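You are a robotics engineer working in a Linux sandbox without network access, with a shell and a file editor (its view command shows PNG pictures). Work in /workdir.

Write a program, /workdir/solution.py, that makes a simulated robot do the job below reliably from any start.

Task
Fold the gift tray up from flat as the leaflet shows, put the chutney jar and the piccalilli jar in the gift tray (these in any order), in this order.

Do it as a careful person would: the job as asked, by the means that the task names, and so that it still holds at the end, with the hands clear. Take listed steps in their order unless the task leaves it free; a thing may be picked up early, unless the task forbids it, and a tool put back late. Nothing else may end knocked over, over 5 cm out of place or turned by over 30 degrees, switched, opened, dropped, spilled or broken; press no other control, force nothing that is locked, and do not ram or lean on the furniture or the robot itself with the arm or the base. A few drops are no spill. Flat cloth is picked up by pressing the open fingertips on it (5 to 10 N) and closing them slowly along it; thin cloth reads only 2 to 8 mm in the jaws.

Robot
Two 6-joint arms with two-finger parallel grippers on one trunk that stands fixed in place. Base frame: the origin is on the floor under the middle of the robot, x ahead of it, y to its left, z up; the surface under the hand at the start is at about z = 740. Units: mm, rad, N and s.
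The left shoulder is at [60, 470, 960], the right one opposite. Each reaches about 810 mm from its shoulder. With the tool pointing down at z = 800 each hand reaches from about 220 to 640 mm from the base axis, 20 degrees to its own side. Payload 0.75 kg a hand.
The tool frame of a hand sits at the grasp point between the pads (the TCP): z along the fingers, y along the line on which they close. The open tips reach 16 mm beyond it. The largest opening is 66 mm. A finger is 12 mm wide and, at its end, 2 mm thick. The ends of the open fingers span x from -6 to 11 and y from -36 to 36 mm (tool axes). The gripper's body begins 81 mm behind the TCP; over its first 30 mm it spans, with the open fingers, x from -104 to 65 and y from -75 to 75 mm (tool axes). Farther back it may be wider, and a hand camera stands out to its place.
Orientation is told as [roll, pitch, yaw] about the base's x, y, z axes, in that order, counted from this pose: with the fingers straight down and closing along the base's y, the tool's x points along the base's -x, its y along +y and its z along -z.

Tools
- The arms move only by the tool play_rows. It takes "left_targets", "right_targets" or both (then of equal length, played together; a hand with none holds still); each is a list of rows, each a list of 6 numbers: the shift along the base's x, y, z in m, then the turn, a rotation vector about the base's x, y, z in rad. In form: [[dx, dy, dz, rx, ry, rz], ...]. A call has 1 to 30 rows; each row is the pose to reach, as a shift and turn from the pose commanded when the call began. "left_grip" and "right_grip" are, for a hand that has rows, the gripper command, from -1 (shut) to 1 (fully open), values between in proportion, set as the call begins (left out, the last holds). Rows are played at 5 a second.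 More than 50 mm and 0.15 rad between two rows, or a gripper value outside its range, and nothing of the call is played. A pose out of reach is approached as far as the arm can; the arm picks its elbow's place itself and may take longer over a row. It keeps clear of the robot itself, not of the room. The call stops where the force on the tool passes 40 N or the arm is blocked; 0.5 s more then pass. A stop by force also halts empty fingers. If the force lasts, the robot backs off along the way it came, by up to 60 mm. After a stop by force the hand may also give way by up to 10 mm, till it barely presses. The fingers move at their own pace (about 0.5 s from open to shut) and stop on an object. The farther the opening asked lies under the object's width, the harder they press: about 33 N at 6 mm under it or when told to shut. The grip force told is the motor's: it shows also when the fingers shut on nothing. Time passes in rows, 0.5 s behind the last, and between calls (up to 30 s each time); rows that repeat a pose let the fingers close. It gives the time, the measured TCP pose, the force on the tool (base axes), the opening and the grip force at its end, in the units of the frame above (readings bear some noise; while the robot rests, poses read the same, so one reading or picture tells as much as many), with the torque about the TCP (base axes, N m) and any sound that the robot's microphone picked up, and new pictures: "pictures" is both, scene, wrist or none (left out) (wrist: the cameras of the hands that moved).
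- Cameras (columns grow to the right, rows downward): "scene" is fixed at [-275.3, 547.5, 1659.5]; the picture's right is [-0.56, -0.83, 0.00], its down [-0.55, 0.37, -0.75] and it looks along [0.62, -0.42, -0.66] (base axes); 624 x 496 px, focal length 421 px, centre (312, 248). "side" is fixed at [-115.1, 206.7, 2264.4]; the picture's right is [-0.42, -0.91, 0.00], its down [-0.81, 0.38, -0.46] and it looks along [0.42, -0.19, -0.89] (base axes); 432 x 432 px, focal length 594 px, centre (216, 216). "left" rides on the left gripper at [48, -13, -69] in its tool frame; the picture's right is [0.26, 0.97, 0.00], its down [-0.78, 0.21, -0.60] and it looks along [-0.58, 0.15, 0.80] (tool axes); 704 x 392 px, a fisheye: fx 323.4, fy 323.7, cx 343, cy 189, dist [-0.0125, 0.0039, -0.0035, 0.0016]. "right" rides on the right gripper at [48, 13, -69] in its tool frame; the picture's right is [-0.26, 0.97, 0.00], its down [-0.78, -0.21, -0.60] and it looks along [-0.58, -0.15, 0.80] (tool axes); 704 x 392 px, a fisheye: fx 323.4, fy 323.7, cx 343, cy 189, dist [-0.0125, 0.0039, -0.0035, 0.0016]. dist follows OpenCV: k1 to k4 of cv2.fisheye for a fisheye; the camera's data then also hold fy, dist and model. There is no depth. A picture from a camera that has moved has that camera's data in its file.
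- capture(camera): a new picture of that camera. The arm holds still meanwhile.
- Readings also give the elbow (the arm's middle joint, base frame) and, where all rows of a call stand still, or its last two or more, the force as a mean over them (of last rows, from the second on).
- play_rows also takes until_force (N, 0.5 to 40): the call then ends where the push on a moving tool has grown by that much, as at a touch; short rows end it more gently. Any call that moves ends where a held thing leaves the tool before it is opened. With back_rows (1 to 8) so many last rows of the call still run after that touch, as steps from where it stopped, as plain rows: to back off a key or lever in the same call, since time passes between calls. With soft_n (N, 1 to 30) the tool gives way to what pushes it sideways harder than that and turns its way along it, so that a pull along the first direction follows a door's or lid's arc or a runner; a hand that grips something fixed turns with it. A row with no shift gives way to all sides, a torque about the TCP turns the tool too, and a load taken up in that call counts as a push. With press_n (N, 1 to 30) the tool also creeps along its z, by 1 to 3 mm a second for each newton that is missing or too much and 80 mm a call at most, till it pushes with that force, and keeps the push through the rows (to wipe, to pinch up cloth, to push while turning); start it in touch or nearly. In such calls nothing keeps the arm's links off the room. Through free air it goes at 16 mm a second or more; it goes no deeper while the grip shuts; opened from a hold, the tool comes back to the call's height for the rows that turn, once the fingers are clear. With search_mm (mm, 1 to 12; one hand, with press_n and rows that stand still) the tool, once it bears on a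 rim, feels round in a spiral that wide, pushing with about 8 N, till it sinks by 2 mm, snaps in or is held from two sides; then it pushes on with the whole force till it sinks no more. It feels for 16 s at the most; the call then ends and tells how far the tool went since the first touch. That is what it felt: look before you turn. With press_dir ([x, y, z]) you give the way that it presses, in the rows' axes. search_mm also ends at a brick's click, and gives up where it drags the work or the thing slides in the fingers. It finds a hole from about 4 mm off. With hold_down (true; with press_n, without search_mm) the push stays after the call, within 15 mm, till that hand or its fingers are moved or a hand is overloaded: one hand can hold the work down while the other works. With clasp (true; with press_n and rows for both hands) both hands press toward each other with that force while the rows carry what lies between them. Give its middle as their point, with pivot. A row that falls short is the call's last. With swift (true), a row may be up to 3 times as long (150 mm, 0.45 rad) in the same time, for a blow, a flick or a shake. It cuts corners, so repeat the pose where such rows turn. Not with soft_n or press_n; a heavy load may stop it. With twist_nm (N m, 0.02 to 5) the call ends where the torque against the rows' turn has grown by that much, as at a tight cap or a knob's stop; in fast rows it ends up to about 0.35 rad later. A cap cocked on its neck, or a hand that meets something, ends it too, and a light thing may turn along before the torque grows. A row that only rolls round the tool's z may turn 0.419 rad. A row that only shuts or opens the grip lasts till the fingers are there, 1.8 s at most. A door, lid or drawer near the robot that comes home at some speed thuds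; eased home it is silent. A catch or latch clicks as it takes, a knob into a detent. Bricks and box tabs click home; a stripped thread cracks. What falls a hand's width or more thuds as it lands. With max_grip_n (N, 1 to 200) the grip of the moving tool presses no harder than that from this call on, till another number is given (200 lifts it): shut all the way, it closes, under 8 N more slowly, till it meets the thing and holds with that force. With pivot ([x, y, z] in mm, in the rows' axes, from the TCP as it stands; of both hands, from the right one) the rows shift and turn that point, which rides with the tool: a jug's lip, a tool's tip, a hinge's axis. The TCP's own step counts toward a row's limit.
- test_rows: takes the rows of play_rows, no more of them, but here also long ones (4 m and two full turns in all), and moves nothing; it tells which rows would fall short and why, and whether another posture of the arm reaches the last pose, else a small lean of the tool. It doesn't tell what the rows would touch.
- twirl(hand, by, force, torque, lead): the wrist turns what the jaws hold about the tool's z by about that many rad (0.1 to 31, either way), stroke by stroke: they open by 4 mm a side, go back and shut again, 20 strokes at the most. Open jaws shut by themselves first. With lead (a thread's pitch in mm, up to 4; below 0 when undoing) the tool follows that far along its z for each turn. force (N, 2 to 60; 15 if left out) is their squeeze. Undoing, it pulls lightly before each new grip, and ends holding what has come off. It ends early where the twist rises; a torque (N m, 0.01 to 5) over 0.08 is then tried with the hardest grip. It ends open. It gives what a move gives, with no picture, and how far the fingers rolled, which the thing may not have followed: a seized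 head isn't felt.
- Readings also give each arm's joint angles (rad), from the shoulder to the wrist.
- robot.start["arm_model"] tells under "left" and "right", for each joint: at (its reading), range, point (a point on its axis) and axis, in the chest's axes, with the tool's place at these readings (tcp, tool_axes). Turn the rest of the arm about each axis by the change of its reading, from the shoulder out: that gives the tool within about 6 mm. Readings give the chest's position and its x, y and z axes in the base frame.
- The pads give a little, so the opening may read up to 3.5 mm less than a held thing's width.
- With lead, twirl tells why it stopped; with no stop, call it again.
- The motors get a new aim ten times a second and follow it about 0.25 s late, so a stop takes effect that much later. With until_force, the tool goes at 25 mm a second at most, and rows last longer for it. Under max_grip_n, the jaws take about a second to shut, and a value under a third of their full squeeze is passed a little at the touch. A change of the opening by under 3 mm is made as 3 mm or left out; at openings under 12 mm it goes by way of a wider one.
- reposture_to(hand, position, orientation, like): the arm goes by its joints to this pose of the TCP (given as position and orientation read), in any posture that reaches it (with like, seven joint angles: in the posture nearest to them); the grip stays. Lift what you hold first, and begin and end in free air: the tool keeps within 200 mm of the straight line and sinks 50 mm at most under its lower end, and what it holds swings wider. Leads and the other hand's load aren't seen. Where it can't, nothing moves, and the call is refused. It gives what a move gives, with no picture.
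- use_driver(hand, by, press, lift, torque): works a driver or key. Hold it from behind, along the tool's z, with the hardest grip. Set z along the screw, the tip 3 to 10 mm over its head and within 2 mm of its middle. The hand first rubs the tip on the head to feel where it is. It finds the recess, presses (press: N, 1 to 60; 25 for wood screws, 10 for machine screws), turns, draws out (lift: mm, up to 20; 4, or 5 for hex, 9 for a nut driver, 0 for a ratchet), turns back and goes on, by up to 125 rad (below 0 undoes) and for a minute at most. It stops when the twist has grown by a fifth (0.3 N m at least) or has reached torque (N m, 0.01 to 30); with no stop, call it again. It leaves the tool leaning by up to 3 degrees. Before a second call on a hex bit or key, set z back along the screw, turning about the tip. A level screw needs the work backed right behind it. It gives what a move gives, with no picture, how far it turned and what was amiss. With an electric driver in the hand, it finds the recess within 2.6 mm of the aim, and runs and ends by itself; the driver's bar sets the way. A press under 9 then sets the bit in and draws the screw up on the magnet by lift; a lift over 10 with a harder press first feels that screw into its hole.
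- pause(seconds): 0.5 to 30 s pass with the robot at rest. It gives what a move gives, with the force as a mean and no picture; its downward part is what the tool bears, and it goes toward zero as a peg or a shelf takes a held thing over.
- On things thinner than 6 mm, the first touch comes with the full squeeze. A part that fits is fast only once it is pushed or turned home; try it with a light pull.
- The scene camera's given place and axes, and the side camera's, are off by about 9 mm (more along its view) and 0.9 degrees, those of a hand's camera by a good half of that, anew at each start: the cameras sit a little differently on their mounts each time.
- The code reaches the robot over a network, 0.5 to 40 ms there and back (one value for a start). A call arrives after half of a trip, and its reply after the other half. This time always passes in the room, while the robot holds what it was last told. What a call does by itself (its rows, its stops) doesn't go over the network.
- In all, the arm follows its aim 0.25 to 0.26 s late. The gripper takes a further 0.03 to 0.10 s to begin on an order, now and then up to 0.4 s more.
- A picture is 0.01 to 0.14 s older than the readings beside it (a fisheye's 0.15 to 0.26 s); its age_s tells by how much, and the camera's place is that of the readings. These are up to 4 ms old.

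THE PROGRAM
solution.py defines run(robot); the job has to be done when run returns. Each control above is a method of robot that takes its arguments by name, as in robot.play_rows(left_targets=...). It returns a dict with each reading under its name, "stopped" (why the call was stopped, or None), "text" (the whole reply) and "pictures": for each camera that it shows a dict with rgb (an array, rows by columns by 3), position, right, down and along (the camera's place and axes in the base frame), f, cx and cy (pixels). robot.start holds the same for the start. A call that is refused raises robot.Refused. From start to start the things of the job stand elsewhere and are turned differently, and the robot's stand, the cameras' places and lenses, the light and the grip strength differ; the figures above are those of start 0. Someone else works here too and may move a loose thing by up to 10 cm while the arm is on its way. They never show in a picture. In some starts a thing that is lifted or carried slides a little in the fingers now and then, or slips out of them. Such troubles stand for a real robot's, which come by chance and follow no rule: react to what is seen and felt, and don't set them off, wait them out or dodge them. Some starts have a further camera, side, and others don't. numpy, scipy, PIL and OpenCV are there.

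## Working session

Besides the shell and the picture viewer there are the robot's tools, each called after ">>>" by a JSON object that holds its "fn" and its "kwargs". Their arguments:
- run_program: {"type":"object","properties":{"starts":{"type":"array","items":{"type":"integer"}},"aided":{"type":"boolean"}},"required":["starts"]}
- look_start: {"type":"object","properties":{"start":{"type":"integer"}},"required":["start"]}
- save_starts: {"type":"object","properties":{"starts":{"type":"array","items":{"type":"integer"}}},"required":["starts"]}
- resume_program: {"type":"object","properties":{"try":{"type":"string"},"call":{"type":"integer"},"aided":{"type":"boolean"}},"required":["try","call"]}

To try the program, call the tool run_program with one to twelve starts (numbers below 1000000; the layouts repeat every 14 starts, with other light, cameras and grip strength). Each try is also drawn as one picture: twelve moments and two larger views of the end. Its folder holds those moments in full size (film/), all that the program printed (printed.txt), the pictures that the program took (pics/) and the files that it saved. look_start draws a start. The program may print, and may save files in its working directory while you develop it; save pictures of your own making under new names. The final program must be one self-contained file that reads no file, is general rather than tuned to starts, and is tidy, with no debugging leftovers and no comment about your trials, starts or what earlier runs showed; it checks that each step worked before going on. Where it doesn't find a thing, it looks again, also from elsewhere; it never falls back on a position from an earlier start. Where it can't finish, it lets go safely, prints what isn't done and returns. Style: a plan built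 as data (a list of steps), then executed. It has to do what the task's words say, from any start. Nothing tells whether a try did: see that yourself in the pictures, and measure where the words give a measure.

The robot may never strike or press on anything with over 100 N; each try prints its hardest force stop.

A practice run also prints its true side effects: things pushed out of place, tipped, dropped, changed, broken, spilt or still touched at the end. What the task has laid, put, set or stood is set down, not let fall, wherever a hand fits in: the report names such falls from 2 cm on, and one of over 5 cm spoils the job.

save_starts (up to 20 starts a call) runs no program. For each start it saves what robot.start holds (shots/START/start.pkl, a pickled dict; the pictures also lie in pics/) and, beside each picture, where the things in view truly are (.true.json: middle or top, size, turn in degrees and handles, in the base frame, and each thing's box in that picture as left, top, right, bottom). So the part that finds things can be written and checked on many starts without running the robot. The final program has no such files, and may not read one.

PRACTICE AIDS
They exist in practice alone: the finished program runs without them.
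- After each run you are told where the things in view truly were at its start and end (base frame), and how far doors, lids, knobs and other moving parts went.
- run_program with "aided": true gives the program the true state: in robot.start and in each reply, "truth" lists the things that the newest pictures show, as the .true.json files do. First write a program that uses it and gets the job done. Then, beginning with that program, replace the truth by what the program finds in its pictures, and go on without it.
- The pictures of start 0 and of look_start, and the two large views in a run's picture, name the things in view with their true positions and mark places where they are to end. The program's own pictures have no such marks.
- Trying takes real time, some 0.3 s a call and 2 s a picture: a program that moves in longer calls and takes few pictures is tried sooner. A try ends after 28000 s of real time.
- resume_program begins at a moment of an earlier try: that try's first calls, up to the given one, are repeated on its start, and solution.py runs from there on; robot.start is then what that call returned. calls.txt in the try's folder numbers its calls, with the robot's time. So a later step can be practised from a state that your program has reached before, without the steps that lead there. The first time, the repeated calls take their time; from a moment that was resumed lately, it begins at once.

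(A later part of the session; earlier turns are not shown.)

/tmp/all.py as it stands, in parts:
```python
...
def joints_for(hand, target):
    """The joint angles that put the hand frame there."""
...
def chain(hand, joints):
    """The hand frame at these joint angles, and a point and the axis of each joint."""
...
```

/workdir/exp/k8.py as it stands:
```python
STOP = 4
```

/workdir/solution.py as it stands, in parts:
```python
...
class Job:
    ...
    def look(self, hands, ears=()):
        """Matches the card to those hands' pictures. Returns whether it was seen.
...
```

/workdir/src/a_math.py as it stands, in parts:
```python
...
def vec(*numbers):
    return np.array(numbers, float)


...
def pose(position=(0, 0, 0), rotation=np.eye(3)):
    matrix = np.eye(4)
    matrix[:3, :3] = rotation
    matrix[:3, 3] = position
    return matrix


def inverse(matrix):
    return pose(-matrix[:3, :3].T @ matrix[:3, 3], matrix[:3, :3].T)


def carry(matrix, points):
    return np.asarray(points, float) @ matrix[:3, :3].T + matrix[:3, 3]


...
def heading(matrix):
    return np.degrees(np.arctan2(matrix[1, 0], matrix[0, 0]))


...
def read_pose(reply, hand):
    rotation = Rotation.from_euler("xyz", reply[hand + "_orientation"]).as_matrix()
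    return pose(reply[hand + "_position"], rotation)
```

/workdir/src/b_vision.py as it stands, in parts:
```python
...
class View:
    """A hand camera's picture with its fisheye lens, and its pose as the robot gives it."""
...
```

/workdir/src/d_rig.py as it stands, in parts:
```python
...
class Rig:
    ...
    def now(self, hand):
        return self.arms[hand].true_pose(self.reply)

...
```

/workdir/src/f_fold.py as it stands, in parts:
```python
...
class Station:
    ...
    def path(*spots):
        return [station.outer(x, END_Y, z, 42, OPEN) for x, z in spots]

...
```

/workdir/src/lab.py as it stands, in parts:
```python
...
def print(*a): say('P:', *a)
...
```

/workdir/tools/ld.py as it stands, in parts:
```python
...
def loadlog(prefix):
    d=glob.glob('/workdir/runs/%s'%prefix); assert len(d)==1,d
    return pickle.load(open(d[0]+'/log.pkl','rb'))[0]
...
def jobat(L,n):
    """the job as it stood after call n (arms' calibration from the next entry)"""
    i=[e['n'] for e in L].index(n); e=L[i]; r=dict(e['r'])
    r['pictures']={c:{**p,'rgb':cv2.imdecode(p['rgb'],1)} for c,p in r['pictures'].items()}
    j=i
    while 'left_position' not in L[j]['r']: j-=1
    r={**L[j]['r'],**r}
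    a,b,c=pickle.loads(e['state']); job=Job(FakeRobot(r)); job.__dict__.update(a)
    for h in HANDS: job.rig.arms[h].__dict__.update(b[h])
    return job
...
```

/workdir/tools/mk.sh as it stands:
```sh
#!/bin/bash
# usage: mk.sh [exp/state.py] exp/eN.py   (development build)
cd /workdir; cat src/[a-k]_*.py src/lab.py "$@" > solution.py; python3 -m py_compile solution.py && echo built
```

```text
roll over and lock the end on the left
put the left jar in the tray
put the right jar in the tray
The tray is folded and holds both jars.

start 145: the program ran to its end; ended at 622 s after 272 calls; force stops 0; side effects: none; picture: runs/054_start145/film.png
truly, at the start (base frame, mm): gift tray middle [403.0, -1.0, 741.0], turned 113.0 degrees; chutney jar middle [331.0, 268.0, 762.0], turned -137.0 degrees; gift tray inside top [399.0, -3.0, 742.0], turned 113.0 degrees; piccalilli jar middle [459.0, -294.0, 762.0], turned 138.0 degrees; gift tray right inner wall middle [337.0, 153.0, 741.0], turned to -0.0 degrees (shut 90.0, open 0.0); gift tray right wall top middle [348.0, 128.0, 741.0], turned to -0.0 degrees (shut 90.0, open 0.0); gift tray right outer wall middle [359.0, 102.0, 741.0], turned to 0.0 degrees (shut 90.0, open 0.0); gift tray right back ear middle [286.0, 66.0, 741.0], turned to -0.0 degrees (shut 90.0, open 0.0); gift tray right front ear middle [434.0, 129.0, 741.0], turned to -0.0 degrees (shut 90.0, open 0.0); gift tray left back ear middle [371.0, -132.0, 741.0], turned to 0.0 degrees (shut 90.0, open 0.0); gift tray back wall middle [327.0, -34.0, 741.0], turned to -0.0 degrees (shut 90.0, open 0.0); gift tray front wall middle [478.0, 31.0, 741.0], turned to -0.0 degrees (shut 90.0, open 0.0); gift tray left outer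 wall middle [447.0, -104.0, 741.0], turned to 0.0 degrees (shut 90.0, open 0.0); gift tray left wall top middle [458.0, -130.0, 741.0], turned to -0.0 degrees (shut 90.0, open 0.0); gift tray left inner wall middle [469.0, -156.0, 741.0], turned to -0.0 degrees (shut 90.0, open 0.0); gift tray left front ear middle [519.0, -69.0, 741.0], turned to -0.0 degrees (shut 90.0, open 0.0)
truly, at the end (base frame, mm): gift tray middle [373.0, -3.0, 741.0], turned -92.0 degrees; chutney jar middle [371.0, 32.0, 764.0], turned 139.0 degrees; gift tray inside top [377.0, -3.0, 742.0], turned -92.0 degrees; piccalilli jar middle [365.0, -39.0, 764.0], turned -142.0 degrees; gift tray right wall top middle [370.0, -86.0, 793.0], turned to 89.2 degrees (shut 90.0, open 0.0); gift tray left wall top middle [375.0, 81.0, 793.0], turned to 88.6 degrees (shut 90.0, open 0.0); gift tray right outer wall middle [370.0, -89.0, 767.0], turned to 89.5 degrees (shut 90.0, open 0.0); gift tray right inner wall middle [370.0, -84.0, 767.0], turned to 90.8 degrees (shut 90.0, open 0.0); gift tray left outer wall middle [375.0, 83.0, 767.0], turned to 89.5 degrees (shut 90.0, open 0.0); gift tray right back ear middle [402.0, -87.0, 766.0], turned to 89.5 degrees (shut 90.0, open 0.0); gift tray left inner wall middle [375.0, 78.0, 768.0], turned to 90.6 degrees (shut 90.0, open 0.0); gift tray right front ear middle [338.0, -85.0, 766.0], turned to 89.5 degrees (shut 90.0, open 0.0); gift tray left front ear middle [343.0, 82.0, 766.0], turned to 89.5 degrees (shut 90.0, open 0.0); gift tray left back ear middle [407.0, 80.0, 766.0], turned to 89.5 degrees (shut 90.0, open 0.0); gift tray back wall middle [429.0, -4.0, 767.0], turned to 89.4 degrees (shut 90.0, open 0.0); gift tray front wall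 middle [316.0, -1.0, 767.0], turned to 89.0 degrees (shut 90.0, open 0.0)
truly, parts that move: gift tray right inner wall turns from 90 (shut) to 0 (open) degrees: -0 at the start, -0.1 to 97.3 on the way, 90.8 at the end; gift tray right wall top turns from 90 (shut) to 0 (open) degrees: -0 at the start, -0 to 103.2 on the way, 89.2 at the end; gift tray right outer wall turns from 90 (shut) to 0 (open) degrees: 0 at the start, -0.2 to 90.6 on the way, 89.5 at the end; gift tray right back ear turns from 90 (shut) to 0 (open) degrees: -0 at the start, -26.5 to 156.6 on the way, 89.5 at the end; gift tray right front ear turns from 90 (shut) to 0 (open) degrees: -0 at the start, -29 to 160.3 on the way, 89.5 at the end; gift tray left back ear turns from 90 (shut) to 0 (open) degrees: 0 at the start, -26.5 to 157.2 on the way, 89.5 at the end; gift tray back wall turns from 90 (shut) to 0 (open) degrees: -0 at the start, -0.1 to 148.4 on the way, 89.4 at the end; gift tray front wall turns from 90 (shut) to 0 (open) degrees: -0 at the start, -0 to 150.3 on the way, 89 at the end
find the flat tray
find the jars
clear the left jar out of the way
clear the right jar out of the way
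turn a long wall to the right hand
turn a long wall to the right hand
turn a long wall to the right hand
lift the edge of the long wall on the right
lift the edge of the long wall on the right
lift the edge of the long wall on the right
raise the long wall on the right
turn a long wall to the left hand
lift the edge of the long wall on the left
raise the long wall on the left
turn the tray's ends to the hands
lift the edge of the flap on the right
lift the edge of the flap on the left
fold in the ears on the right
fold in the ears on the left
square the long walls
lift the end on the right
lift the end on the left
roll over and lock the end on the right
roll over and lock the end on the left
put the left jar in the tray
put the right jar in the tray
The tray is folded and holds both jars.

start 146: the program ran to its end; ended at 206 s after 99 calls; force stops 0; side effects: none; picture: runs/054_start146/film.png
truly, at the start (base frame, mm): gift tray middle [372.0, -61.0, 741.0], turned -24.0 degrees; chutney jar middle [451.0, 257.0, 762.0], turned -40.0 degrees; gift tray inside top [374.0, -58.0, 742.0], turned -24.0 degrees; piccalilli jar middle [547.0, -341.0, 762.0], turned 119.0 degrees; gift tray left back ear middle [306.0, 56.0, 741.0], turned to 0.0 degrees (shut 90.0, open 0.0); gift tray back wall middle [405.0, 14.0, 741.0], turned to -0.0 degrees (shut 90.0, open 0.0); gift tray front wall middle [339.0, -137.0, 741.0], turned to -0.0 degrees (shut 90.0, open 0.0); gift tray right front ear middle [439.0, -178.0, 741.0], turned to -0.0 degrees (shut 90.0, open 0.0); gift tray left outer wall middle [270.0, -16.0, 741.0], turned to 0.0 degrees (shut 90.0, open 0.0); gift tray left wall top middle [244.0, -5.0, 741.0], turned to -0.0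 degrees (shut 90.0, open 0.0); gift tray left inner wall middle [218.0, 6.0, 741.0], turned to -0.0 degrees (shut 90.0, open 0.0); gift tray right outer wall middle [475.0, -106.0, 741.0], turned to 0.0 degrees (shut 90.0, open 0.0); gift tray right wall top middle [501.0, -118.0, 741.0], turned to -0.0 degrees (shut 90.0, open 0.0); gift tray right inner wall middle [526.0, -129.0, 741.0], turned to -0.0 degrees (shut 90.0, open 0.0); gift tray left front ear middle [241.0, -92.0, 741.0], turned to -0.0 degrees (shut 90.0, open 0.0); gift tray right back ear middle [503.0, -31.0, 741.0], turned to -0.0 degrees (shut 90.0, open 0.0)
truly, at the end (base frame, mm): gift tray middle [370.0, -6.0, 741.0], turned 25.0 degrees; chutney jar middle [427.0, 416.0, 762.0], turned -40.0 degrees; gift tray inside top [368.0, -2.0, 742.0], turned 25.0 degrees; piccalilli jar middle [547.0, -341.0, 762.0], turned 119.0 degrees; gift tray right back ear middle [434.0, 112.0, 741.0], turned to 0.4 degrees (shut 90.0, open 0.0); gift tray left front ear middle [306.0, -124.0, 742.0], turned to 1.3 degrees (shut 90.0, open 0.0); gift tray front wall middle [405.0, -80.0, 742.0], turned to 1.1 degrees (shut 90.0, open 0.0); gift tray back wall middle [336.0, 69.0, 741.0], turned to 0.1 degrees (shut 90.0, open 0.0); gift tray left outer wall middle [268.0, -53.0, 741.0], turned to 0.2 degrees (shut 90.0, open 0.0); gift tray right outer wall middle [472.0, 41.0, 741.0], turned to 0.1 degrees (shut 90.0, open 0.0); gift tray right wall top middle [497.0, 53.0, 741.0], turned to -0.1 degrees (shut 90.0, open 0.0); gift tray left wall top middle [243.0, -65.0, 741.0], turned to 0.0 degrees (shut 90.0, open 0.0); gift tray right inner wall middle [523.0, 65.0, 741.0], turned to -0.0 degrees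 (shut 90.0, open 0.0); gift tray left inner wall middle [218.0, -77.0, 741.0], turned to -0.0 degrees (shut 90.0, open 0.0); gift tray right front ear middle [502.0, -34.0, 742.0], turned to 0.6 degrees (shut 90.0, open 0.0); gift tray left back ear middle [238.0, 22.0, 741.0], turned to 0.6 degrees (shut 90.0, open 0.0)
truly, parts that move: gift tray left back ear turns from 90 (shut) to 0 (open) degrees: 0 at the start, 0 to 0.7 on the way, 0.6 at the end; gift tray back wall turns from 90 (shut) to 0 (open) degrees: -0 at the start, -0.1 to 0.1 on the way, 0.1 at the end; gift tray front wall turns from 90 (shut) to 0 (open) degrees: -0 at the start, -0.2 to 1.1 on the way, 1.1 at the end; gift tray right front ear turns from 90 (shut) to 0 (open) degrees: -0 at the start, -0 to 0.6 on the way, 0.6 at the end; gift tray left outer wall turns from 90 (shut) to 0 (open) degrees: 0 at the start, 0 to 0.4 on the way, 0.2 at the end; gift tray left wall top turns from 90 (shut) to 0 (open) degrees: -0 at the start, -0 to -0 on the way, 0 at the end; gift tray left inner wall turns from 90 (shut) to 0 (open) degrees: -0 at the start, -0 to -0 on the way, -0 at the end; gift tray right outer wall turns from 90 (shut) to 0 (open) degrees: 0 at the start, 0 to 0.2 on the way, 0.1 at the end
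find the flat tray
find the jars
clear the left jar out of the way
turn a long wall to the right hand
turn a long wall to the right hand
turn a long wall to the right hand
lift the edge of the long wall on the right
lift the edge of the long wall on the right
lift the edge of the long wall on the right
lift the edge of the long wall on the right
lift the edge of the long wall on the right
lift the edge of the long wall on the right
lift the edge of the long wall on the right
lift the edge of the long wall on the right
lift the edge of the long wall on the right
lift the edge of the long wall on the right
Not done: lift the edge of the long wall on the right; raise the long wall on the right; turn a long wall to the left hand; lift the edge of the long wall on the left; raise the long wall on the left; turn the tray's ends to the hands; lift the edge of the flap on the right; lift the edge of the flap on the left; fold in the ears on the right; fold in the ears on the left; square the long walls; lift the end on the right; lift the end on the left; roll over and lock the end on the right; roll over and lock the end on the left; put the left jar in the tray; put the right jar in the tray

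start 147: the program ran to its end; ended at 628 s after 278 calls; force stops 0; side effects: none; picture: runs/054_start147/film.png
truly, at the start (base frame, mm): gift tray middle [424.0, 90.0, 741.0], turned 113.0 degrees; chutney jar middle [506.0, 296.0, 762.0], turned 12.0 degrees; gift tray inside top [420.0, 88.0, 742.0], turned 113.0 degrees; piccalilli jar middle [370.0, -298.0, 762.0], turned -43.0 degrees; gift tray left back ear middle [392.0, -41.0, 741.0], turned to 0.0 degrees (shut 90.0, open 0.0); gift tray back wall middle [348.0, 58.0, 741.0], turned to -0.0 degrees (shut 90.0, open 0.0); gift tray left outer wall middle [467.0, -14.0, 741.0], turned to 0.0 degrees (shut 90.0, open 0.0); gift tray left wall top middle [478.0, -40.0, 741.0], turned to -0.0 degrees (shut 90.0, open 0.0); gift tray right outer wall middle [380.0, 193.0, 741.0], turned to 0.0 degrees (shut 90.0, open 0.0); gift tray right wall top middle [369.0, 219.0, 741.0], turned to -0.0 degrees (shut 90.0, open 0.0); gift tray left inner wall middle [489.0, -65.0, 741.0], turned to -0.0 degrees (shut 90.0, open 0.0); gift tray right inner wall middle [358.0, 244.0, 741.0], turned to -0.0 degrees (shut 90.0, open 0.0); gift tray right back ear middle [308.0, 158.0, 741.0], turned to -0.0 degrees (shut 90.0, open 0.0); gift tray right front ear middle [456.0, 220.0, 741.0], turned to -0.0 degrees (shut 90.0, open 0.0); gift tray front wall middle [499.0, 121.0, 741.0], turned to -0.0 degrees (shut 90.0, open 0.0); gift tray left front ear middle [540.0, 21.0, 741.0], turned to -0.0 degrees (shut 90.0, open 0.0)
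truly, at the end (base frame, mm): gift tray middle [381.0, -1.0, 741.0], turned -89.0 degrees; chutney jar middle [376.0, 32.0, 764.0], turned -57.0 degrees; gift tray inside top [385.0, -1.0, 742.0], turned -89.0 degrees; piccalilli jar middle [379.0, -33.0, 764.0], turned 39.0 degrees; gift tray right wall top middle [383.0, -85.0, 793.0], turned to 91.0 degrees (shut 90.0, open 0.0); gift tray left wall top middle [379.0, 83.0, 793.0], turned to 89.6 degrees (shut 90.0, open 0.0); gift tray right outer wall middle [383.0, -87.0, 767.0], turned to 89.5 degrees (shut 90.0, open 0.0); gift tray right inner wall middle [383.0, -82.0, 767.0], turned to 89.1 degrees (shut 90.0, open 0.0); gift tray left outer wall middle [379.0, 85.0, 767.0], turned to 89.5 degrees (shut 90.0, open 0.0); gift tray left inner wall middle [379.0, 80.0, 767.0], turned to 90.8 degrees (shut 90.0, open 0.0); gift tray right back ear middle [415.0, -84.0, 766.0], turned to 89.5 degrees (shut 90.0, open 0.0); gift tray left front ear middle [347.0, 82.0, 765.0], turned to 89.5 degrees (shut 90.0, open 0.0); gift tray left back ear middle [410.0, 83.0, 766.0], turned to 89.5 degrees (shut 90.0, open 0.0); gift tray front wall middle [325.0, -2.0, 767.0], turned to 90.1 degrees (shut 90.0, open 0.0); gift tray back wall middle [437.0, 0.0, 767.0], turned to 89.4 degrees (shut 90.0, open 0.0); leaflet middle [808.0, 128.0, 873.0], turned -78.0 degrees
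truly, parts that move: gift tray left back ear turns from 90 (shut) to 0 (open) degrees: 0 at the start, -26.9 to 158.1 on the way, 89.5 at the end; gift tray back wall turns from 90 (shut) to 0 (open) degrees: -0 at the start, -0.1 to 148.5 on the way, 89.4 at the end; gift tray left outer wall turns from 90 (shut) to 0 (open) degrees: 0 at the start, -0.2 to 90.5 on the way, 89.5 at the end; gift tray left wall top turns from 90 (shut) to 0 (open) degrees: -0 at the start, -0 to 103.4 on the way, 89.6 at the end; gift tray right outer wall turns from 90 (shut) to 0 (open) degrees: 0 at the start, -0.2 to 90.6 on the way, 89.5 at the end; gift tray right wall top turns from 90 (shut) to 0 (open) degrees: -0 at the start, -0 to 103.6 on the way, 91 at the end; gift tray left inner wall turns from 90 (shut) to 0 (open) degrees: -0 at the start, -0.1 to 106.6 on the way, 90.8 at the end; gift tray right inner wall turns from 90 (shut) to 0 (open) degrees: -0 at the start, -0.8 to 106.9 on the way, 89.1 at the end
find the flat tray
find the jars
clear the left jar out of the way
  the jar is no longer under the hand
clear the left jar out of the way
clear the right jar out of the way
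turn a long wall to the right hand
turn a long wall to the right hand
turn a long wall to the right hand
lift the edge of the long wall on the right
lift the edge of the long wall on the right
raise the long wall on the right
turn a long wall to the left hand
lift the edge of the long wall on the left
lift the edge of the long wall on the left
lift the edge of the long wall on the left
raise the long wall on the left
turn the tray's ends to the hands
lift the edge of the flap on the right
lift the edge of the flap on the left
fold in the ears on the right
fold in the ears on the left
square the long walls
lift the end on the right
lift the end on the left
roll over and lock the end on the right
roll over and lock the end on the left
put the left jar in the tray
put the right jar in the tray
The tray is folded and holds both jars.

start 148: the program ran to its end; ended at 577 s after 247 calls; force stops 0; side effects: none; picture: runs/054_start148/film.png
truly, at the start (base frame, mm): gift tray middle [422.0, -53.0, 741.0], turned -137.0 degrees; chutney jar middle [514.0, 411.0, 762.0], turned -145.0 degrees; gift tray inside top [425.0, -56.0, 742.0], turned -137.0 degrees; piccalilli jar middle [378.0, -318.0, 762.0], turned 91.0 degrees; gift tray front wall middle [366.0, 7.0, 741.0], turned to -0.0 degrees (shut 90.0, open 0.0); gift tray left front ear middle [446.0, 79.0, 741.0], turned to -0.0 degrees (shut 90.0, open 0.0); gift tray right outer wall middle [340.0, -129.0, 741.0], turned to 0.0 degrees (shut 90.0, open 0.0); gift tray right wall top middle [319.0, -148.0, 741.0], turned to -0.0 degrees (shut 90.0, open 0.0); gift tray right inner wall middle [299.0, -167.0, 741.0], turned to -0.0 degrees (shut 90.0, open 0.0); gift tray right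 front ear middle [288.0, -67.0, 741.0], turned to -0.0 degrees (shut 90.0, open 0.0); gift tray left outer wall middle [504.0, 23.0, 741.0], turned to 0.0 degrees (shut 90.0, open 0.0); gift tray left wall top middle [525.0, 42.0, 741.0], turned to -0.0 degrees (shut 90.0, open 0.0); gift tray right back ear middle [397.0, -185.0, 741.0], turned to -0.0 degrees (shut 90.0, open 0.0); gift tray left inner wall middle [545.0, 61.0, 741.0], turned to -0.0 degrees (shut 90.0, open 0.0); gift tray back wall middle [478.0, -113.0, 741.0], turned to -0.0 degrees (shut 90.0, open 0.0); gift tray left back ear middle [556.0, -39.0, 741.0], turned to 0.0 degrees (shut 90.0, open 0.0)
truly, at the end (base frame, mm): gift tray middle [377.0, -7.0, 741.0], turned 87.0 degrees; chutney jar middle [376.0, 23.0, 764.0], turned 131.0 degrees; gift tray inside top [373.0, -6.0, 742.0], turned 87.0 degrees; piccalilli jar middle [372.0, -39.0, 764.0], turned 169.0 degrees; gift tray left wall top middle [373.0, -90.0, 793.0], turned to 89.6 degrees (shut 90.0, open 0.0); gift tray right wall top middle [381.0, 77.0, 793.0], turned to 89.2 degrees (shut 90.0, open 0.0); gift tray left outer wall middle [373.0, -92.0, 767.0], turned to 89.5 degrees (shut 90.0, open 0.0); gift tray left inner wall middle [374.0, -88.0, 767.0], turned to 90.5 degrees (shut 90.0, open 0.0); gift tray right outer wall middle [381.0, 79.0, 767.0], turned to 89.5 degrees (shut 90.0, open 0.0); gift tray left back ear middle [342.0, -89.0, 766.0], turned to 89.5 degrees (shut 90.0, open 0.0); gift tray left front ear middle [405.0, -92.0, 766.0], turned to 89.5 degrees (shut 90.0, open 0.0); gift tray right inner wall middle [381.0, 75.0, 767.0], turned to 91.2 degrees (shut 90.0, open 0.0); gift tray right front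 ear middle [413.0, 76.0, 766.0], turned to 89.5 degrees (shut 90.0, open 0.0); gift tray back wall middle [321.0, -4.0, 767.0], turned to 89.3 degrees (shut 90.0, open 0.0); gift tray front wall middle [433.0, -9.0, 767.0], turned to 89.3 degrees (shut 90.0, open 0.0); leaflet middle [782.0, 105.0, 873.0], turned -90.0 degrees
truly, parts that move: gift tray front wall turns from 90 (shut) to 0 (open) degrees: -0 at the start, -0.1 to 149 on the way, 89.3 at the end; gift tray left front ear turns from 90 (shut) to 0 (open) degrees: -0 at the start, -27.8 to 156.9 on the way, 89.5 at the end; gift tray right outer wall turns from 90 (shut) to 0 (open) degrees: 0 at the start, -0.2 to 90.6 on the way, 89.5 at the end; gift tray right wall top turns from 90 (shut) to 0 (open) degrees: -0 at the start, -0 to 100 on the way, 89.2 at the end; gift tray right inner wall turns from 90 (shut) to 0 (open) degrees: -0 at the start, -1.1 to 106.7 on the way, 91.2 at the end; gift tray right front ear turns from 90 (shut) to 0 (open) degrees: -0 at the start, -27.8 to 157.5 on the way, 89.5 at the end; gift tray left outer wall turns from 90 (shut) to 0 (open) degrees: 0 at the start, -0.2 to 90.6 on the way, 89.5 at the end; gift tray left wall top turns from 90 (shut) to 0 (open) degrees: -0 at the start, -0 to 102.1 on the way, 89.6 at the end
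find the flat tray
find the jars
clear the right jar out of the way
turn a long wall to the right hand
lift the edge of the long wall on the right
raise the long wall on the right
turn a long wall to the left hand
lift the edge of the long wall on the left
lift the edge of the long wall on the left
raise the long wall on the left
turn the tray's ends to the hands
lift the edge of the flap on the right
lift the edge of the flap on the left
lift the edge of the flap on the left
fold in the ears on the right
fold in the ears on the left
square the long walls
lift the end on the right
lift the end on the left
roll over and lock the end on the right
roll over and lock the end on the left
put the left jar in the tray
put the right jar in the tray
The tray is folded and holds both jars.

start 149: the program ran to its end; ended at 600 s after 259 calls; force stops 0; side effects: none; picture: runs/054_start149/film.png
truly, at the start (base frame, mm): gift tray middle [444.0, -152.0, 741.0], turned 81.0 degrees; chutney jar middle [536.0, 233.0, 762.0], turned 99.0 degrees; gift tray inside top [440.0, -152.0, 742.0], turned 81.0 degrees; piccalilli jar middle [327.0, -512.0, 762.0], turned -21.0 degrees; gift tray right back ear middle [381.0, -34.0, 741.0], turned to -0.0 degrees (shut 90.0, open 0.0); gift tray right inner wall middle [470.0, 14.0, 741.0], turned to -0.0 degrees (shut 90.0, open 0.0); gift tray right wall top middle [466.0, -14.0, 741.0], turned to -0.0 degrees (shut 90.0, open 0.0); gift tray right outer wall middle [462.0, -42.0, 741.0], turned to 0.0 degrees (shut 90.0, open 0.0); gift tray back wall middle [363.0, -140.0, 741.0], turned to -0.0 degrees (shut 90.0, open 0.0); gift tray left inner wall middle [419.0, -319.0, 741.0], turned to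 -0.0 degrees (shut 90.0, open 0.0); gift tray left wall top middle [423.0, -291.0, 741.0], turned to -0.0 degrees (shut 90.0, open 0.0); gift tray left back ear middle [348.0, -247.0, 741.0], turned to 0.0 degrees (shut 90.0, open 0.0); gift tray left outer wall middle [427.0, -263.0, 741.0], turned to 0.0 degrees (shut 90.0, open 0.0); gift tray right front ear middle [540.0, -58.0, 741.0], turned to -0.0 degrees (shut 90.0, open 0.0); gift tray left front ear middle [507.0, -271.0, 741.0], turned to -0.0 degrees (shut 90.0, open 0.0); gift tray front wall middle [526.0, -165.0, 741.0], turned to -0.0 degrees (shut 90.0, open 0.0)
truly, at the end (base frame, mm): gift tray middle [391.0, -3.0, 741.0], turned -92.0 degrees; chutney jar middle [393.0, 32.0, 764.0], turned 34.0 degrees; gift tray inside top [395.0, -3.0, 742.0], turned -92.0 degrees; piccalilli jar middle [392.0, -38.0, 764.0], turned 76.0 degrees; gift tray right wall top middle [387.0, -86.0, 793.0], turned to 90.7 degrees (shut 90.0, open 0.0); gift tray left wall top middle [394.0, 81.0, 793.0], turned to 88.7 degrees (shut 90.0, open 0.0); gift tray right outer wall middle [387.0, -89.0, 767.0], turned to 89.5 degrees (shut 90.0, open 0.0); gift tray right inner wall middle [388.0, -84.0, 767.0], turned to 89.1 degrees (shut 90.0, open 0.0); gift tray right front ear middle [356.0, -85.0, 766.0], turned to 89.5 degrees (shut 90.0, open 0.0); gift tray left outer wall middle [394.0, 83.0, 767.0], turned to 89.5 degrees (shut 90.0, open 0.0); gift tray left front ear middle [362.0, 82.0, 766.0], turned to 89.5 degrees (shut 90.0, open 0.0); gift tray left inner wall middle [394.0, 79.0, 767.0], turned to 91.7 degrees (shut 90.0, open 0.0); gift tray right back ear middle [419.0, -87.0, 766.0], turned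 to 89.5 degrees (shut 90.0, open 0.0); gift tray left back ear middle [426.0, 80.0, 766.0], turned to 89.5 degrees (shut 90.0, open 0.0); gift tray front wall middle [334.0, 0.0, 767.0], turned to 89.4 degrees (shut 90.0, open 0.0); gift tray back wall middle [447.0, -5.0, 767.0], turned to 89.3 degrees (shut 90.0, open 0.0)
truly, parts that move: gift tray right back ear turns from 90 (shut) to 0 (open) degrees: -0 at the start, -27.7 to 158.2 on the way, 89.5 at the end; gift tray right inner wall turns from 90 (shut) to 0 (open) degrees: -0 at the start, -0.2 to 106.3 on the way, 89.1 at the end; gift tray right wall top turns from 90 (shut) to 0 (open) degrees: -0 at the start, -0 to 103 on the way, 90.7 at the end; gift tray right outer wall turns from 90 (shut) to 0 (open) degrees: 0 at the start, -0.2 to 90.6 on the way, 89.5 at the end; gift tray back wall turns from 90 (shut) to 0 (open) degrees: -0 at the start, -0 to 149.5 on the way, 89.3 at the end; gift tray left inner wall turns from 90 (shut) to 0 (open) degrees: -0 at the start, -0 to 107.1 on the way, 91.7 at the end; gift tray left wall top turns from 90 (shut) to 0 (open) degrees: -0 at the start, -0 to 103.6 on the way, 88.7 at the end; gift tray left back ear turns from 90 (shut) to 0 (open) degrees: 0 at the start, -27.7 to 155 on the way, 89.5 at the end
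find the flat tray
find the jars
turn a long wall to the right hand
turn a long wall to the right hand
lift the edge of the long wall on the right
lift the edge of the long wall on the right
raise the long wall on the right
turn a long wall to the left hand
lift the edge of the long wall on the left
lift the edge of the long wall on the left
raise the long wall on the left
turn the tray's ends to the hands
lift the edge of the flap on the right
lift the edge of the flap on the left
fold in the ears on the right
fold in the ears on the left
square the long walls
lift the end on the right
lift the end on the left
roll over and lock the end on the right
roll over and lock the end on the left
put the left jar in the tray
put the right jar in the tray
The tray is folded and holds both jars.
```

```bash
cd /workdir
cmp solution.py keep/v054.py && echo same; cat src/f_fold.py | sed -n 1,215p
```

```text
same


# ----------------------------------------------------------------------------
# Folding. The left hand works on the wall or end that faces left, the right
# hand on the one that faces right, while the other hand holds the floor down.
# ----------------------------------------------------------------------------

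# The card's x, y and heading for the work on it. A long wall is turned such that the hand
# pinches and pushes it across the arm, where the arm is softest.
WALL_PLACE = {"right": (360.0, 0.0, 28.0), "left": (360.0, 0.0, -28.0)}
ENDS_PLACE = (380.0, 0.0, 90.0)
NO_FORCE = (0, 0, 0)


def fingertip_at(point, rotation, side=0, opening=0.0):
    """The hand pose that has one fingertip (side 1 or -1), or the middle of both, at a point."""
    return pose(np.asarray(point, float) - rotation @ vec(-3, side * opening / 2, -16), rotation)


class Station:
    """The wall or end that a hand works on.

    Its x runs from the card's middle out through that wall or end, its y away from the
    robot, its z up from the table. The jaws close along x, and a tilt leans the hand outward.
    """

    def __init__(self, job, hand, kind):
        self.job, self.hand, self.side = job, hand, SIDE[hand]
        quarter = 90 if kind == "wall" else 0
        self.sign = 1 if abs(wrap(heading(job.card) + quarter - 90 * self.side)) <= 90 else -1
        self.facing = quarter + 90 - 90 * self.sign

    def outer(self, x, y, z, tilt, opening=0.0, force=NO_FORCE):
        """The pose that has the outer fingertip there, pushing with that force."""
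        return self._pose(self.hand, (x, y, z), tilt, opening, force)

    def inner(self, x, y, z, tilt, opening, force=NO_FORCE):
        return self._pose(self.hand, (x, y, z), tilt, -opening, force)

    def holder(self, x, y, z, push=0.0):
        """The pose that has the other hand's shut fingertips there, leaning out of the way."""
        return self._pose(OTHER[self.hand], (x, y, z), -18, 0.0, (0, 0, -push))

    def outer_tip(self):
        """Where the outer fingertip is now."""
        rig = self.job.rig
        here = inverse(moved(self.job.card, 0, 0, self.facing)) @ rig.now(self.hand)
        return carry(here, vec(-3, self.side * rig.opening(self.hand) / 2, -16)) * (1, -self.side, 1)

    def _pose(self, hand, point, tilt, opening, force):
        frame, mirror = moved(self.job.card, 0, 0, self.facing), vec(1, -self.side, 1)
        target = frame @ fingertip_at(point * mirror, about_y(tilt) @ about_z(-90 * self.side), self.side, opening)
        return pressing(hand, target, frame[:3, :3] @ (force * mirror), carry(frame, point * mirror))

    def wall(self, y):
        """Seen from an end: the long wall on that side."""
        return "wall", -self.sign * self.side * y

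    def ear(self, y):
        return "ear", self.sign, self.wall(y)[1]

    def end_creases(self):
        return [(kind, self.sign) for kind in ("end", "top", "flap")]

    def end_angles(self, *angles):
        return dict(zip(self.end_creases(), angles))

    def hold(self, x, y, look_from):
        """The other hand presses the floor down at x, y; then this one takes a last look."""
        rig, other = self.job.rig, OTHER[self.hand]
        rig.travel({other: self.holder(x, y, 85), self.hand: look_from}, grip={other: 0, self.hand: OPEN})
        rig.move({other: [self.holder(x, y, 14)]}, rest=0)
        rig.move({other: [self.holder(x, y, CARD), self.holder(x, y, CARD, 15)]}, pace=6)
        self.job.check(self.hand)

    def over_end(self):
        return self.outer(150, -45, 110, 25, OPEN)


def aside(hand):
    return mirrored(hand, 380, 200, 900, -85, 25)


def in_place(job, place, distance=12, degrees=6):
    return (np.linalg.norm(job.card[:2, 3] - place[:2]) < distance
            and abs(wrap(heading(job.card) - place[2], 180)) < degrees)


def bring_tray(job, place):
    """Moves the tray toward the place: by a wall if one stands, else sliding it under the fingertips."""
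    walls = [job.angles["wall", sign] for sign in (1, -1)]
    if max(walls) > 65:
        carry_tray(job, place)
    else:
        slide_blank(job, place, flat=max(walls) < 6)


def slide_blank(job, place, flat):
    """One stroke. Two hands far apart can also turn the blank; one hand in its middle only shifts it."""
    rig, start, push = job.rig, job.card[:2, 3], 8.0
    shift, spin = place[:2] - start, np.clip(wrap(place[2] - heading(job.card), 180), -48, 48)
    hands, apart = HANDS, 88

    def spot(hand, share):
        across = apart * SIDE[hand] * about_z(90 + spin * (share - 0.5))[:2, 0]
        return np.append(start + shift * share + across, TABLE + CARD)

    def tips(hand, share, lift=0, force=NO_FORCE):
        target = fingertip_at(spot(hand, share) + (0, 0, lift), about_z(-60 * SIDE[hand]) @ about_y(-18))
        return pressing(hand, target, force, spot(hand, share))

    def pull(hand, share):
        return 0.4 * push * unit(spot(hand, share + 0.01) - spot(hand, share)) - (0, 0, push)

    shares = np.linspace(0, 1, 7)
    if not flat or min(reach_margin(hand, tips(hand, share)) for hand in hands for share in shares) < 6:
        hands, apart, spin = ["left" if start[1] > 0 else "right"], 0, 0
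    rig.travel({hand: [tips(hand, 0, 60), tips(hand, 0, 12)] if hand in hands else aside(hand) for hand in HANDS},
               grip=dict.fromkeys(hands, 0))
    job.shift = 25.0
    rig.move({hand: [tips(hand, 0), tips(hand, 0, 0, (0, 0, -push))] for hand in hands}, pace=8, rest=0)
    rig.move({hand: [tips(hand, share, 0, pull(hand, share)) for share in shares] for hand in hands}, pace=14)
    job.card, job.shift = on_table(*place[:2], heading(job.card) + spin), 12.0
    rig.rise(hands, 40)


def carry_tray(job, place):
    """Takes the tray by the middle of a standing wall and moves it just over the table."""
    rig = job.rig

    def way(hand, sign, lean, half_turn):
        angle = np.radians(job.angles["wall", sign])
        spot = vec(WALL_HINGE + 30 * np.cos(angle), 0, 25)
        grasp = pose(rotation=about_z(90 * sign)) @ fingertip_at(spot, about_z(-90 * SIDE[hand]) @ about_y(lean))
        goal = on_table(*place[:2], place[2] + half_turn)
        return [card @ grasp for card in [job.card] + straight(job.card, goal, 8)], goal

    def ease(choice):
        poses, goal = way(*choice)
        return (min(25, *(reach_margin(choice[0], shifted(at, 0, 0, z)) for at in poses for z in (0, 60)))
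                - 0.3 * abs(choice[2]) - 0.1 * abs(wrap(heading(goal) - heading(job.card))))

    standing = [sign for sign in (1, -1) if job.angles["wall", sign] > 65]
    choice = max(product(HANDS, standing, (0, 20, -20), (0, 180)), key=ease)
    hand = choice[0]
    rig.travel({hand: shifted(way(*choice)[0][0], 0, 0, 60), OTHER[hand]: aside(OTHER[hand])}, grip={hand: 44})
    poses, goal = way(*choice)
    rig.move({hand: [poses[0]]}, pace=15)
    rig.grip(hand, 0, rest=3)
    job.shift = 60.0
    rig.move({hand: [shifted(at, 0, 0, 3) for at in poses[1:]] + poses[-1:]}, pace=15, rest=2)
    job.card, job.shift = goal, 8.0
    rig.grip(hand, 30, rest=1)
    rig.rise([hand], 65)


def crack_crease(job, hand, kind):
    """Gives a flat wall or flap its first bend, so that a fingertip can get under it.

    The inner fingertip presses the card down, the outer one takes its edge, and the hand rocks inward.
    """
    rig, station, push, lean = job.rig, Station(job, hand, kind), 15.0, job.lean[hand, kind]
    edge, y = (WALL_EDGE, -25) if kind == "wall" else (FLAP_EDGE - 1, 0)

    def at(tilt, opening, force=0.0, z=CARD):
        return station.inner(edge + 2.5 - OPEN, y, z, tilt, opening, (0, 0, -force))

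    rig.travel({hand: [at(0, OPEN, z=70), at(lean, OPEN, z=25)], OTHER[hand]: aside(OTHER[hand])},
               grip={hand: OPEN}, max_grip_n=FULL_GRIP)
    job.check(hand)
    rig.move({hand: [at(lean, OPEN, z=20), at(lean, OPEN), at(lean, OPEN, push)]}, pace=7)
    job.expect({(kind, station.sign): 12}, 8)
    job.shift = 12.0
    rig.move({hand: [at(lean, opening, push) for opening in (64, 62, 61)] + [at(lean + 1, 61, push)]},
             grip={hand: 46}, max_grip_n=10, rest=2)
    bite, tilt = rig.opening(hand), 0
    if station.outer_tip()[0] < edge - 3:  # the outer tip rode over the edge
        job.lean[hand, kind] += 0.5
    elif bite < 56:  # the inner tip bore too little and slid; in the crease it would get caught
        job.lean[hand, kind] -= 0.4
    else:
        tilt = min((t for t in range(-36, -20, 2) if reach_margin(hand, at(t, bite, push)) > 4), default=-20)
        rig.move({hand: [at(t, bite, push + t / 12) for t in (1, -2, -7, tilt)]})
        if rig.opening(hand) < bite - 9:  # the outer tip had too little of the edge
            job.lean[hand, kind] += 0.25
    bite = rig.opening(hand)
    rig.move({hand: [at(tilt, bite), at(0.85 * tilt, bite, z=8), at(0.7 * tilt, bite, z=25), at(-5, bite, z=70)]},
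             grip={hand: min(bite + 2, OPEN)}, pace=15, rest=0)


def edge_lifted(job, hand, kind):
    return job.angles[kind, Station(job, hand, kind).sign] > 10.5


def raise_wall(job, hand):
    """Gets a fingertip under the long wall and holds it bent well past upright, for it springs back."""
    rig, station = job.rig, Station(job, hand, "wall")
    station.hold(0, -42, station.outer(125, -30, 85, 30, OPEN))

    def at(radius, degrees, load=0.0):
        cos, sin = np.cos(np.radians(degrees)), np.sin(np.radians(degrees))
        force = load * (0.08 + degrees / 152) * vec(-sin, 0, cos)
        return station.outer(WALL_HINGE + radius * cos, 42, 1 + radius * sin, 50, 34, force)

    rig.travel({hand: [at(100, 50), at(82, 25)]}, grip={hand: 34}, rest=0)
    rig.move({hand: [at(68, 15), at(64, 3.5)]}, pace=12)
    job.expect({("wall", station.sign): 55}, 25)
    rig.move({hand: [at(44, 6)] + [at(41, degrees, 3.5) for degrees in (15, 30, 50, 70, 90, 110, 125, 138)]},
             pace=10, rest=2)
    for _ in range(4):
        x, _, z = station.outer_tip() - (WALL_HINGE, 0, 1)
        radius, degrees = np.hypot(x, z), np.degrees(np.arctan2(z, x))
        if degrees > 143 and radius < 51:
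            break
        step = at(min(radius, 46), 146)[:3, 3] - at(radius, max(degrees, 127))[:3, 3]
```

```bash
cd /workdir; cat tools/pinches.py; cat tools/raw.py; sed -n '52,99p' runs/054_start146/calls.txt | awk '{printf "%s:%s ", $1, $2} END {print ""}'; echo 'STOP = 6' > exp/k8.py; tools/mk.sh exp/k8.py
```

```text
import sys; exec(open('/workdir/tools/ld.py').read())
for d in sorted(glob.glob('/workdir/runs/%s*'%sys.argv[1])):
    L=loadlog(d.split('/')[-1]); out=open(d+'/out.txt').read().split('\n')
    for k,e in enumerate(L):
        if e['name']!='play_rows' or e['kw'].get('max_grip_n')!=10: continue
        hand='left' if 'left_targets' in e['kw'] else 'right'
        title=[l for l in out[:e['line']] if l.startswith('P: lift')][-1]; kind='wall' if 'wall' in title else 'flap'
        s=''
        for ee in L[k-1:k+2]:
            job=jobat(L,ee['n']); st=Station(job,hand,kind); fr=moved(job.card,0,0,st.facing); w=job.rig.opening(hand)
            Q=inverse(fr)@job.rig.now(hand); i,o=carry(Q,vec(-3,-st.side*w/2,-16)), carry(Q,vec(-3,st.side*w/2,-16))
            s+=' | w%4.1f x%5.1f %5.1f z%4.1f %4.1f%s'%(w,i[0],o[0],i[2],o[2],' STOP' if ee['r']['stopped'] else '')
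        first=L[k-2]['name']=='capture'
        print(d[-2:],e['n'],hand[0],kind[0],'1' if first else '2',s,'OK' if w>52 else '')
# usage: raw.py RUN from to : fingertip middle (true frame estimate) and readings
import sys; exec(open('/workdir/tools/ld.py').read())
L=loadlog(sys.argv[1]); a,b=int(sys.argv[2]),int(sys.argv[3])
for e in L:
    if not a<=e['n']<=b or e['name']!='play_rows': continue
    job=jobat(L,e['n']); r=e['r']
    for h in HANDS:
        if h+'_targets' in e['kw']:
            P=job.rig.now(h); print(e['n'],h[0],'rows',len(e['kw'][h+'_targets']),'t%.0f'%r['time'],'tip',carry(P,vec(-3,0,-16)).round(0),'aim',carry(job.rig.aim(h),vec(-3,0,-16)).round(0),'yaw %.0f'%heading(P),'w %.1f G %.0f'%(job.rig.opening(h),r[h+'_grasp_force']),'F',np.round(r[h+'_contact_force']),(r['stopped'] or '')[:40],r.get('heard') or '')
52:114.7 53:116.5 54:118.8 55:120.7 56:123.5 57:123.6 58:126.2 59:128.0 60:130.4 61:132.4 62:135.2 63:135.2 64:137.8 65:139.9 66:142.2 67:144.2 68:147.0 69:147.0 70:149.6 71:151.3 72:153.7 73:155.6 74:158.6 75:158.7 76:161.3 77:163.0 78:165.3 79:167.3 80:170.1 81:170.1 82:172.7 83:174.4 84:176.7 85:178.7 86:181.4 87:181.4 88:184.0 89:185.7 90:187.8 91:190.0 92:191.9 93:194.7 94:194.8 95:197.3 96:199.1 97:201.7 98:204.1 99:206.0 
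built
```

>>> {"fn": "run_program", "kwargs": {"starts": [146], "aided": true}}

```text
start 146: the program ran to its end; ended at 123 s after 56 calls; force stops 0; side effects: none; picture: runs/055_start146/film.png
truly, at the start (base frame, mm): gift tray middle [372.0, -61.0, 741.0], turned -24.0 degrees; chutney jar middle [451.0, 257.0, 762.0], turned -40.0 degrees; gift tray inside top [374.0, -58.0, 742.0], turned -24.0 degrees; piccalilli jar middle [547.0, -341.0, 762.0], turned 119.0 degrees; gift tray left back ear middle [306.0, 56.0, 741.0], turned to 0.0 degrees (shut 90.0, open 0.0); gift tray back wall middle [405.0, 14.0, 741.0], turned to -0.0 degrees (shut 90.0, open 0.0); gift tray front wall middle [339.0, -137.0, 741.0], turned to -0.0 degrees (shut 90.0, open 0.0); gift tray right front ear middle [439.0, -178.0, 741.0], turned to -0.0 degrees (shut 90.0, open 0.0); gift tray left outer wall middle [270.0, -16.0, 741.0], turned to 0.0 degrees (shut 90.0, open 0.0); gift tray left wall top middle [244.0, -5.0, 741.0], turned to -0.0 degrees (shut 90.0, open 0.0); gift tray left inner wall middle [218.0, 6.0, 741.0], turned to -0.0 degrees (shut 90.0, open 0.0); gift tray right outer wall middle [475.0, -106.0, 741.0], turned to 0.0 degrees (shut 90.0, open 0.0); gift tray right wall top middle [501.0, -118.0, 741.0], turned to -0.0 degrees (shut 90.0, open 0.0); gift tray right inner wall middle [526.0, -129.0, 741.0], turned to -0.0 degrees (shut 90.0, open 0.0); gift tray left front ear middle [241.0, -92.0, 741.0], turned to -0.0 degrees (shut 90.0, open 0.0); gift tray right back ear middle [503.0, -31.0, 741.0], turned to -0.0 degrees (shut 90.0, open 0.0)
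truly, at the end (base frame, mm): gift tray middle [355.0, 1.0, 741.0], turned 22.0 degrees; chutney jar middle [425.0, 416.0, 762.0], turned -40.0 degrees; gift tray inside top [354.0, 4.0, 742.0], turned 22.0 degrees; piccalilli jar middle [547.0, -341.0, 762.0], turned 119.0 degrees; gift tray right back ear middle [424.0, 116.0, 741.0], turned to 0.5 degrees (shut 90.0, open 0.0); gift tray front wall middle [386.0, -74.0, 748.0], turned to 16.0 degrees (shut 90.0, open 0.0); gift tray left front ear middle [285.0, -114.0, 748.0], turned to 0.9 degrees (shut 90.0, open 0.0); gift tray back wall middle [324.0, 77.0, 741.0], turned to -0.0 degrees (shut 90.0, open 0.0); gift tray right outer wall middle [459.0, 43.0, 741.0], turned to 0.0 degrees (shut 90.0, open 0.0); gift tray right wall top middle [485.0, 54.0, 741.0], turned to -0.0 degrees (shut 90.0, open 0.0); gift tray right inner wall middle [511.0, 64.0, 741.0], turned to 0.0 degrees (shut 90.0, open 0.0); gift tray right front ear middle [485.0, -32.0, 748.0], turned to 0.3 degrees (shut 90.0, open 0.0); gift tray left outer wall middle [251.0, -42.0, 741.0], turned to 0.2 degrees (shut 90.0, open 0.0); gift tray left wall top middle [225.0, -53.0, 741.0], turned to 0.0 degrees (shut 90.0, open 0.0); gift tray left back ear middle [225.0, 34.0, 741.0], turned to 0.6 degrees (shut 90.0, open 0.0); gift tray left inner wall middle [199.0, -63.0, 741.0], turned to -0.0 degrees (shut 90.0, open 0.0)
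truly, parts that move: gift tray left back ear turns from 90 (shut) to 0 (open) degrees: 0 at the start, 0 to 0.6 on the way, 0.6 at the end; gift tray back wall turns from 90 (shut) to 0 (open) degrees: -0 at the start, -0.1 to -0 on the way, -0 at the end; gift tray front wall turns from 90 (shut) to 0 (open) degrees: -0 at the start, -0.1 to 41.2 on the way, 16 at the end; gift tray right front ear turns from 90 (shut) to 0 (open) degrees: -0 at the start, -0 to 0.3 on the way, 0.3 at the end; gift tray left outer wall turns from 90 (shut) to 0 (open) degrees: 0 at the start, 0 to 0.2 on the way, 0.2 at the end; gift tray left wall top turns from 90 (shut) to 0 (open) degrees: -0 at the start, -0 to -0 on the way, 0 at the end; gift tray left inner wall turns from 90 (shut) to 0 (open) degrees: -0 at the start, -0 to -0 on the way, -0 at the end; gift tray right outer wall turns from 90 (shut) to 0 (open) degrees: 0 at the start, 0 to 0 on the way, 0 at the end
P: Not done: raise the long wall on the right; turn a long wall to the left hand; lift the
```

```bash
cd /workdir; python3 tools/pinches.py 055; sed -n '/^## 4/,$p' runs/055_start146/out.txt | cut -c1-150 | head -30; grep offsets runs/055_start146/out.txt; sed -n '34,53p' runs/054_start146/calls.txt | awk '{printf "%s:%s%s ", $1, $2, ($4=="capture"?"C":"")} END {print ""}'; cat > /tmp/a.py <<'E'
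exec(open('/workdir/tools/ld.py').read())
L=loadlog('055_start146')
e=[e for e in L if e['name']=='capture' and 'right' in e['r']['pictures']][-1]
j=jobat(L,e['n']); v=View(j.rig.reply['pictures']['right']); given=inverse(read_pose(j.rig.reply,'right'))@v.pose
arm=j.rig.arms['right']; print('offsets',np.degrees(arm.offsets), 'lean',j.lean)
import os
for f in sorted(glob.glob('/workdir/runs/054_start146/pics/*_right.json')):
    if os.path.exists(f.replace('right','left')): continue
    p=json.load(open(f)); p['rgb']=cv2.imread(f.replace('json','png'))[...,::-1]
    v=View(p); P=chain('right',joints_for('right',v.pose@inverse(given))+arm.offsets)[0]
    i,o=carry(P,vec(-3,33,-16)),carry(P,vec(-3,-33,-16))
    print(f[-14:],'inner',i,'outer',o,'dz %.2f'%(i[2]-o[2]),'yaw %.1f'%heading(P))
for e in L:
    if e['name']=='capture' and 'right' in e['r']['pictures']:
        P=jobat(L,e['n']).rig.now('right'); i,o=carry(P,vec(-3,33,-16)),carry(P,vec(-3,-33,-16))
        print('dev',e['n'],'inner',i,'outer',o,'dz %.2f'%(i[2]-o[2]),'yaw %.1f'%heading(P))
E
python3 /tmp/a.py
```

```text
46 46 r w 1  | w66.0 x 45.8 111.8 z 2.2  0.9 | w62.2 x 46.2 108.4 z 2.5  0.9 | w44.2 x 46.8  84.2 z 2.9 26.6 
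46 53 r w 1  | w66.0 x 44.6 110.6 z 2.6  1.3 | w62.6 x 45.8 108.4 z 2.6  0.5 | w56.4 x 48.2  95.3 z 3.0 33.9 OK
## 4 call 22 t=52
P: turn a long wall to the right hand
   L27 lr ok 280 1.00 (376 8 -170) err [ 1.9 -1.3 -0.2] 
P: turn a long wall to the right hand
   L32 lr ok 280 1.00 (378 3 -162) err [ 0.7 -1.4 -0.1] 
P: turn a long wall to the right hand
   L37 lr ok 276 1.00 (373 -0 -158) err [ 1.1 -1.  -0.8] 
P: turn a long wall to the right hand
   L42 lr ok 276 1.00 (362 -1 -157) err [ 2.1 -0.8 -0.2] 
## 5 call 42 t=94
P: lift the edge of the long wall on the right
   L44 r ok 79 0.99 (362 -1 -157) err [ 2.7 -2.8 -0.4] 
   L49 lr ok 275 1.00 (362 -2 -157) err [ 1.  -1.  -0.3] 
P: lift the edge of the long wall on the right
   L51 r ok 73 0.92 (362 -2 -157) err [ 3.1 -2.8 -0.4] 
   L56 lr ok 276 1.00 (361 2 -157) err [ 0.8 -0.5 -0. ] W+=16
P: Not done: raise the long wall on the right; turn a long wall to the left hand; lift the edge of the long wall on the left; raise the long wall on t
   offsets 2 misfit 0.44
   offsets 4 misfit 0.44
   offsets 6 misfit 0.53
   offsets 8 misfit 0.61
34:79.5 35:81.8 36:83.3 37:85.3 38:88.5 39:88.5C 40:91.1 41:92.9 42:95.2 43:97.2 44:100.4 45:100.4C 46:103.0 47:104.8 48:107.3 49:109.3 50:112.1 51:112.1C 52:114.7 53:116.5 
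offsets [ 0.9  0.2 -0.3 -2.2 -1.7  3.1] lean {('left', 'wall'): 2.1, ('left', 'flap'): 1.6, ('right', 'wall'): 2.35, ('right', 'flap'): 1.6}
052_right.json inner [363.1 -56.7 765.1] outer [ 389.5 -117.2  762.9] dz 2.18 yaw 23.5
060_right.json inner [362.7 -55.4 762.9] outer [ 389.7 -115.6  761.1] dz 1.84 yaw 24.1
067_right.json inner [364.3 -56.3 765.7] outer [ 391.2 -116.5  764.1] dz 1.56 yaw 24.1
075_right.json inner [362.7 -55.8 764.2] outer [ 390.1 -115.8  761.8] dz 2.34 yaw 24.5
082_right.json inner [366.7 -58.1 764.9] outer [ 394.1 -118.2  763.5] dz 1.42 yaw 24.5
090_right.json inner [362.8 -59.2 766.6] outer [ 390.  -119.2  765. ] dz 1.63 yaw 24.4
097_right.json inner [365.6 -58.9 761.2] outer [ 393.5 -118.7  759.7] dz 1.54 yaw 25.1
104_right.json inner [366.4 -60.9 764.5] outer [ 394.4 -120.7  763.1] dz 1.37 yaw 25.1
111_right.json inner [366.5 -58.  764.7] outer [ 394.2 -117.8  762.7] dz 2.00 yaw 24.8
120_right.json inner [366.4 -55.8 766.4] outer [ 394.4 -115.6  764.1] dz 2.34 yaw 25.1
dev 44 inner [353.  -49.5 764.8] outer [ 377.8 -110.6  762.2] dz 2.56 yaw 22.1
dev 51 inner [353.5 -54.6 762.1] outer [ 378.8 -115.5  759.7] dz 2.47 yaw 22.5
```

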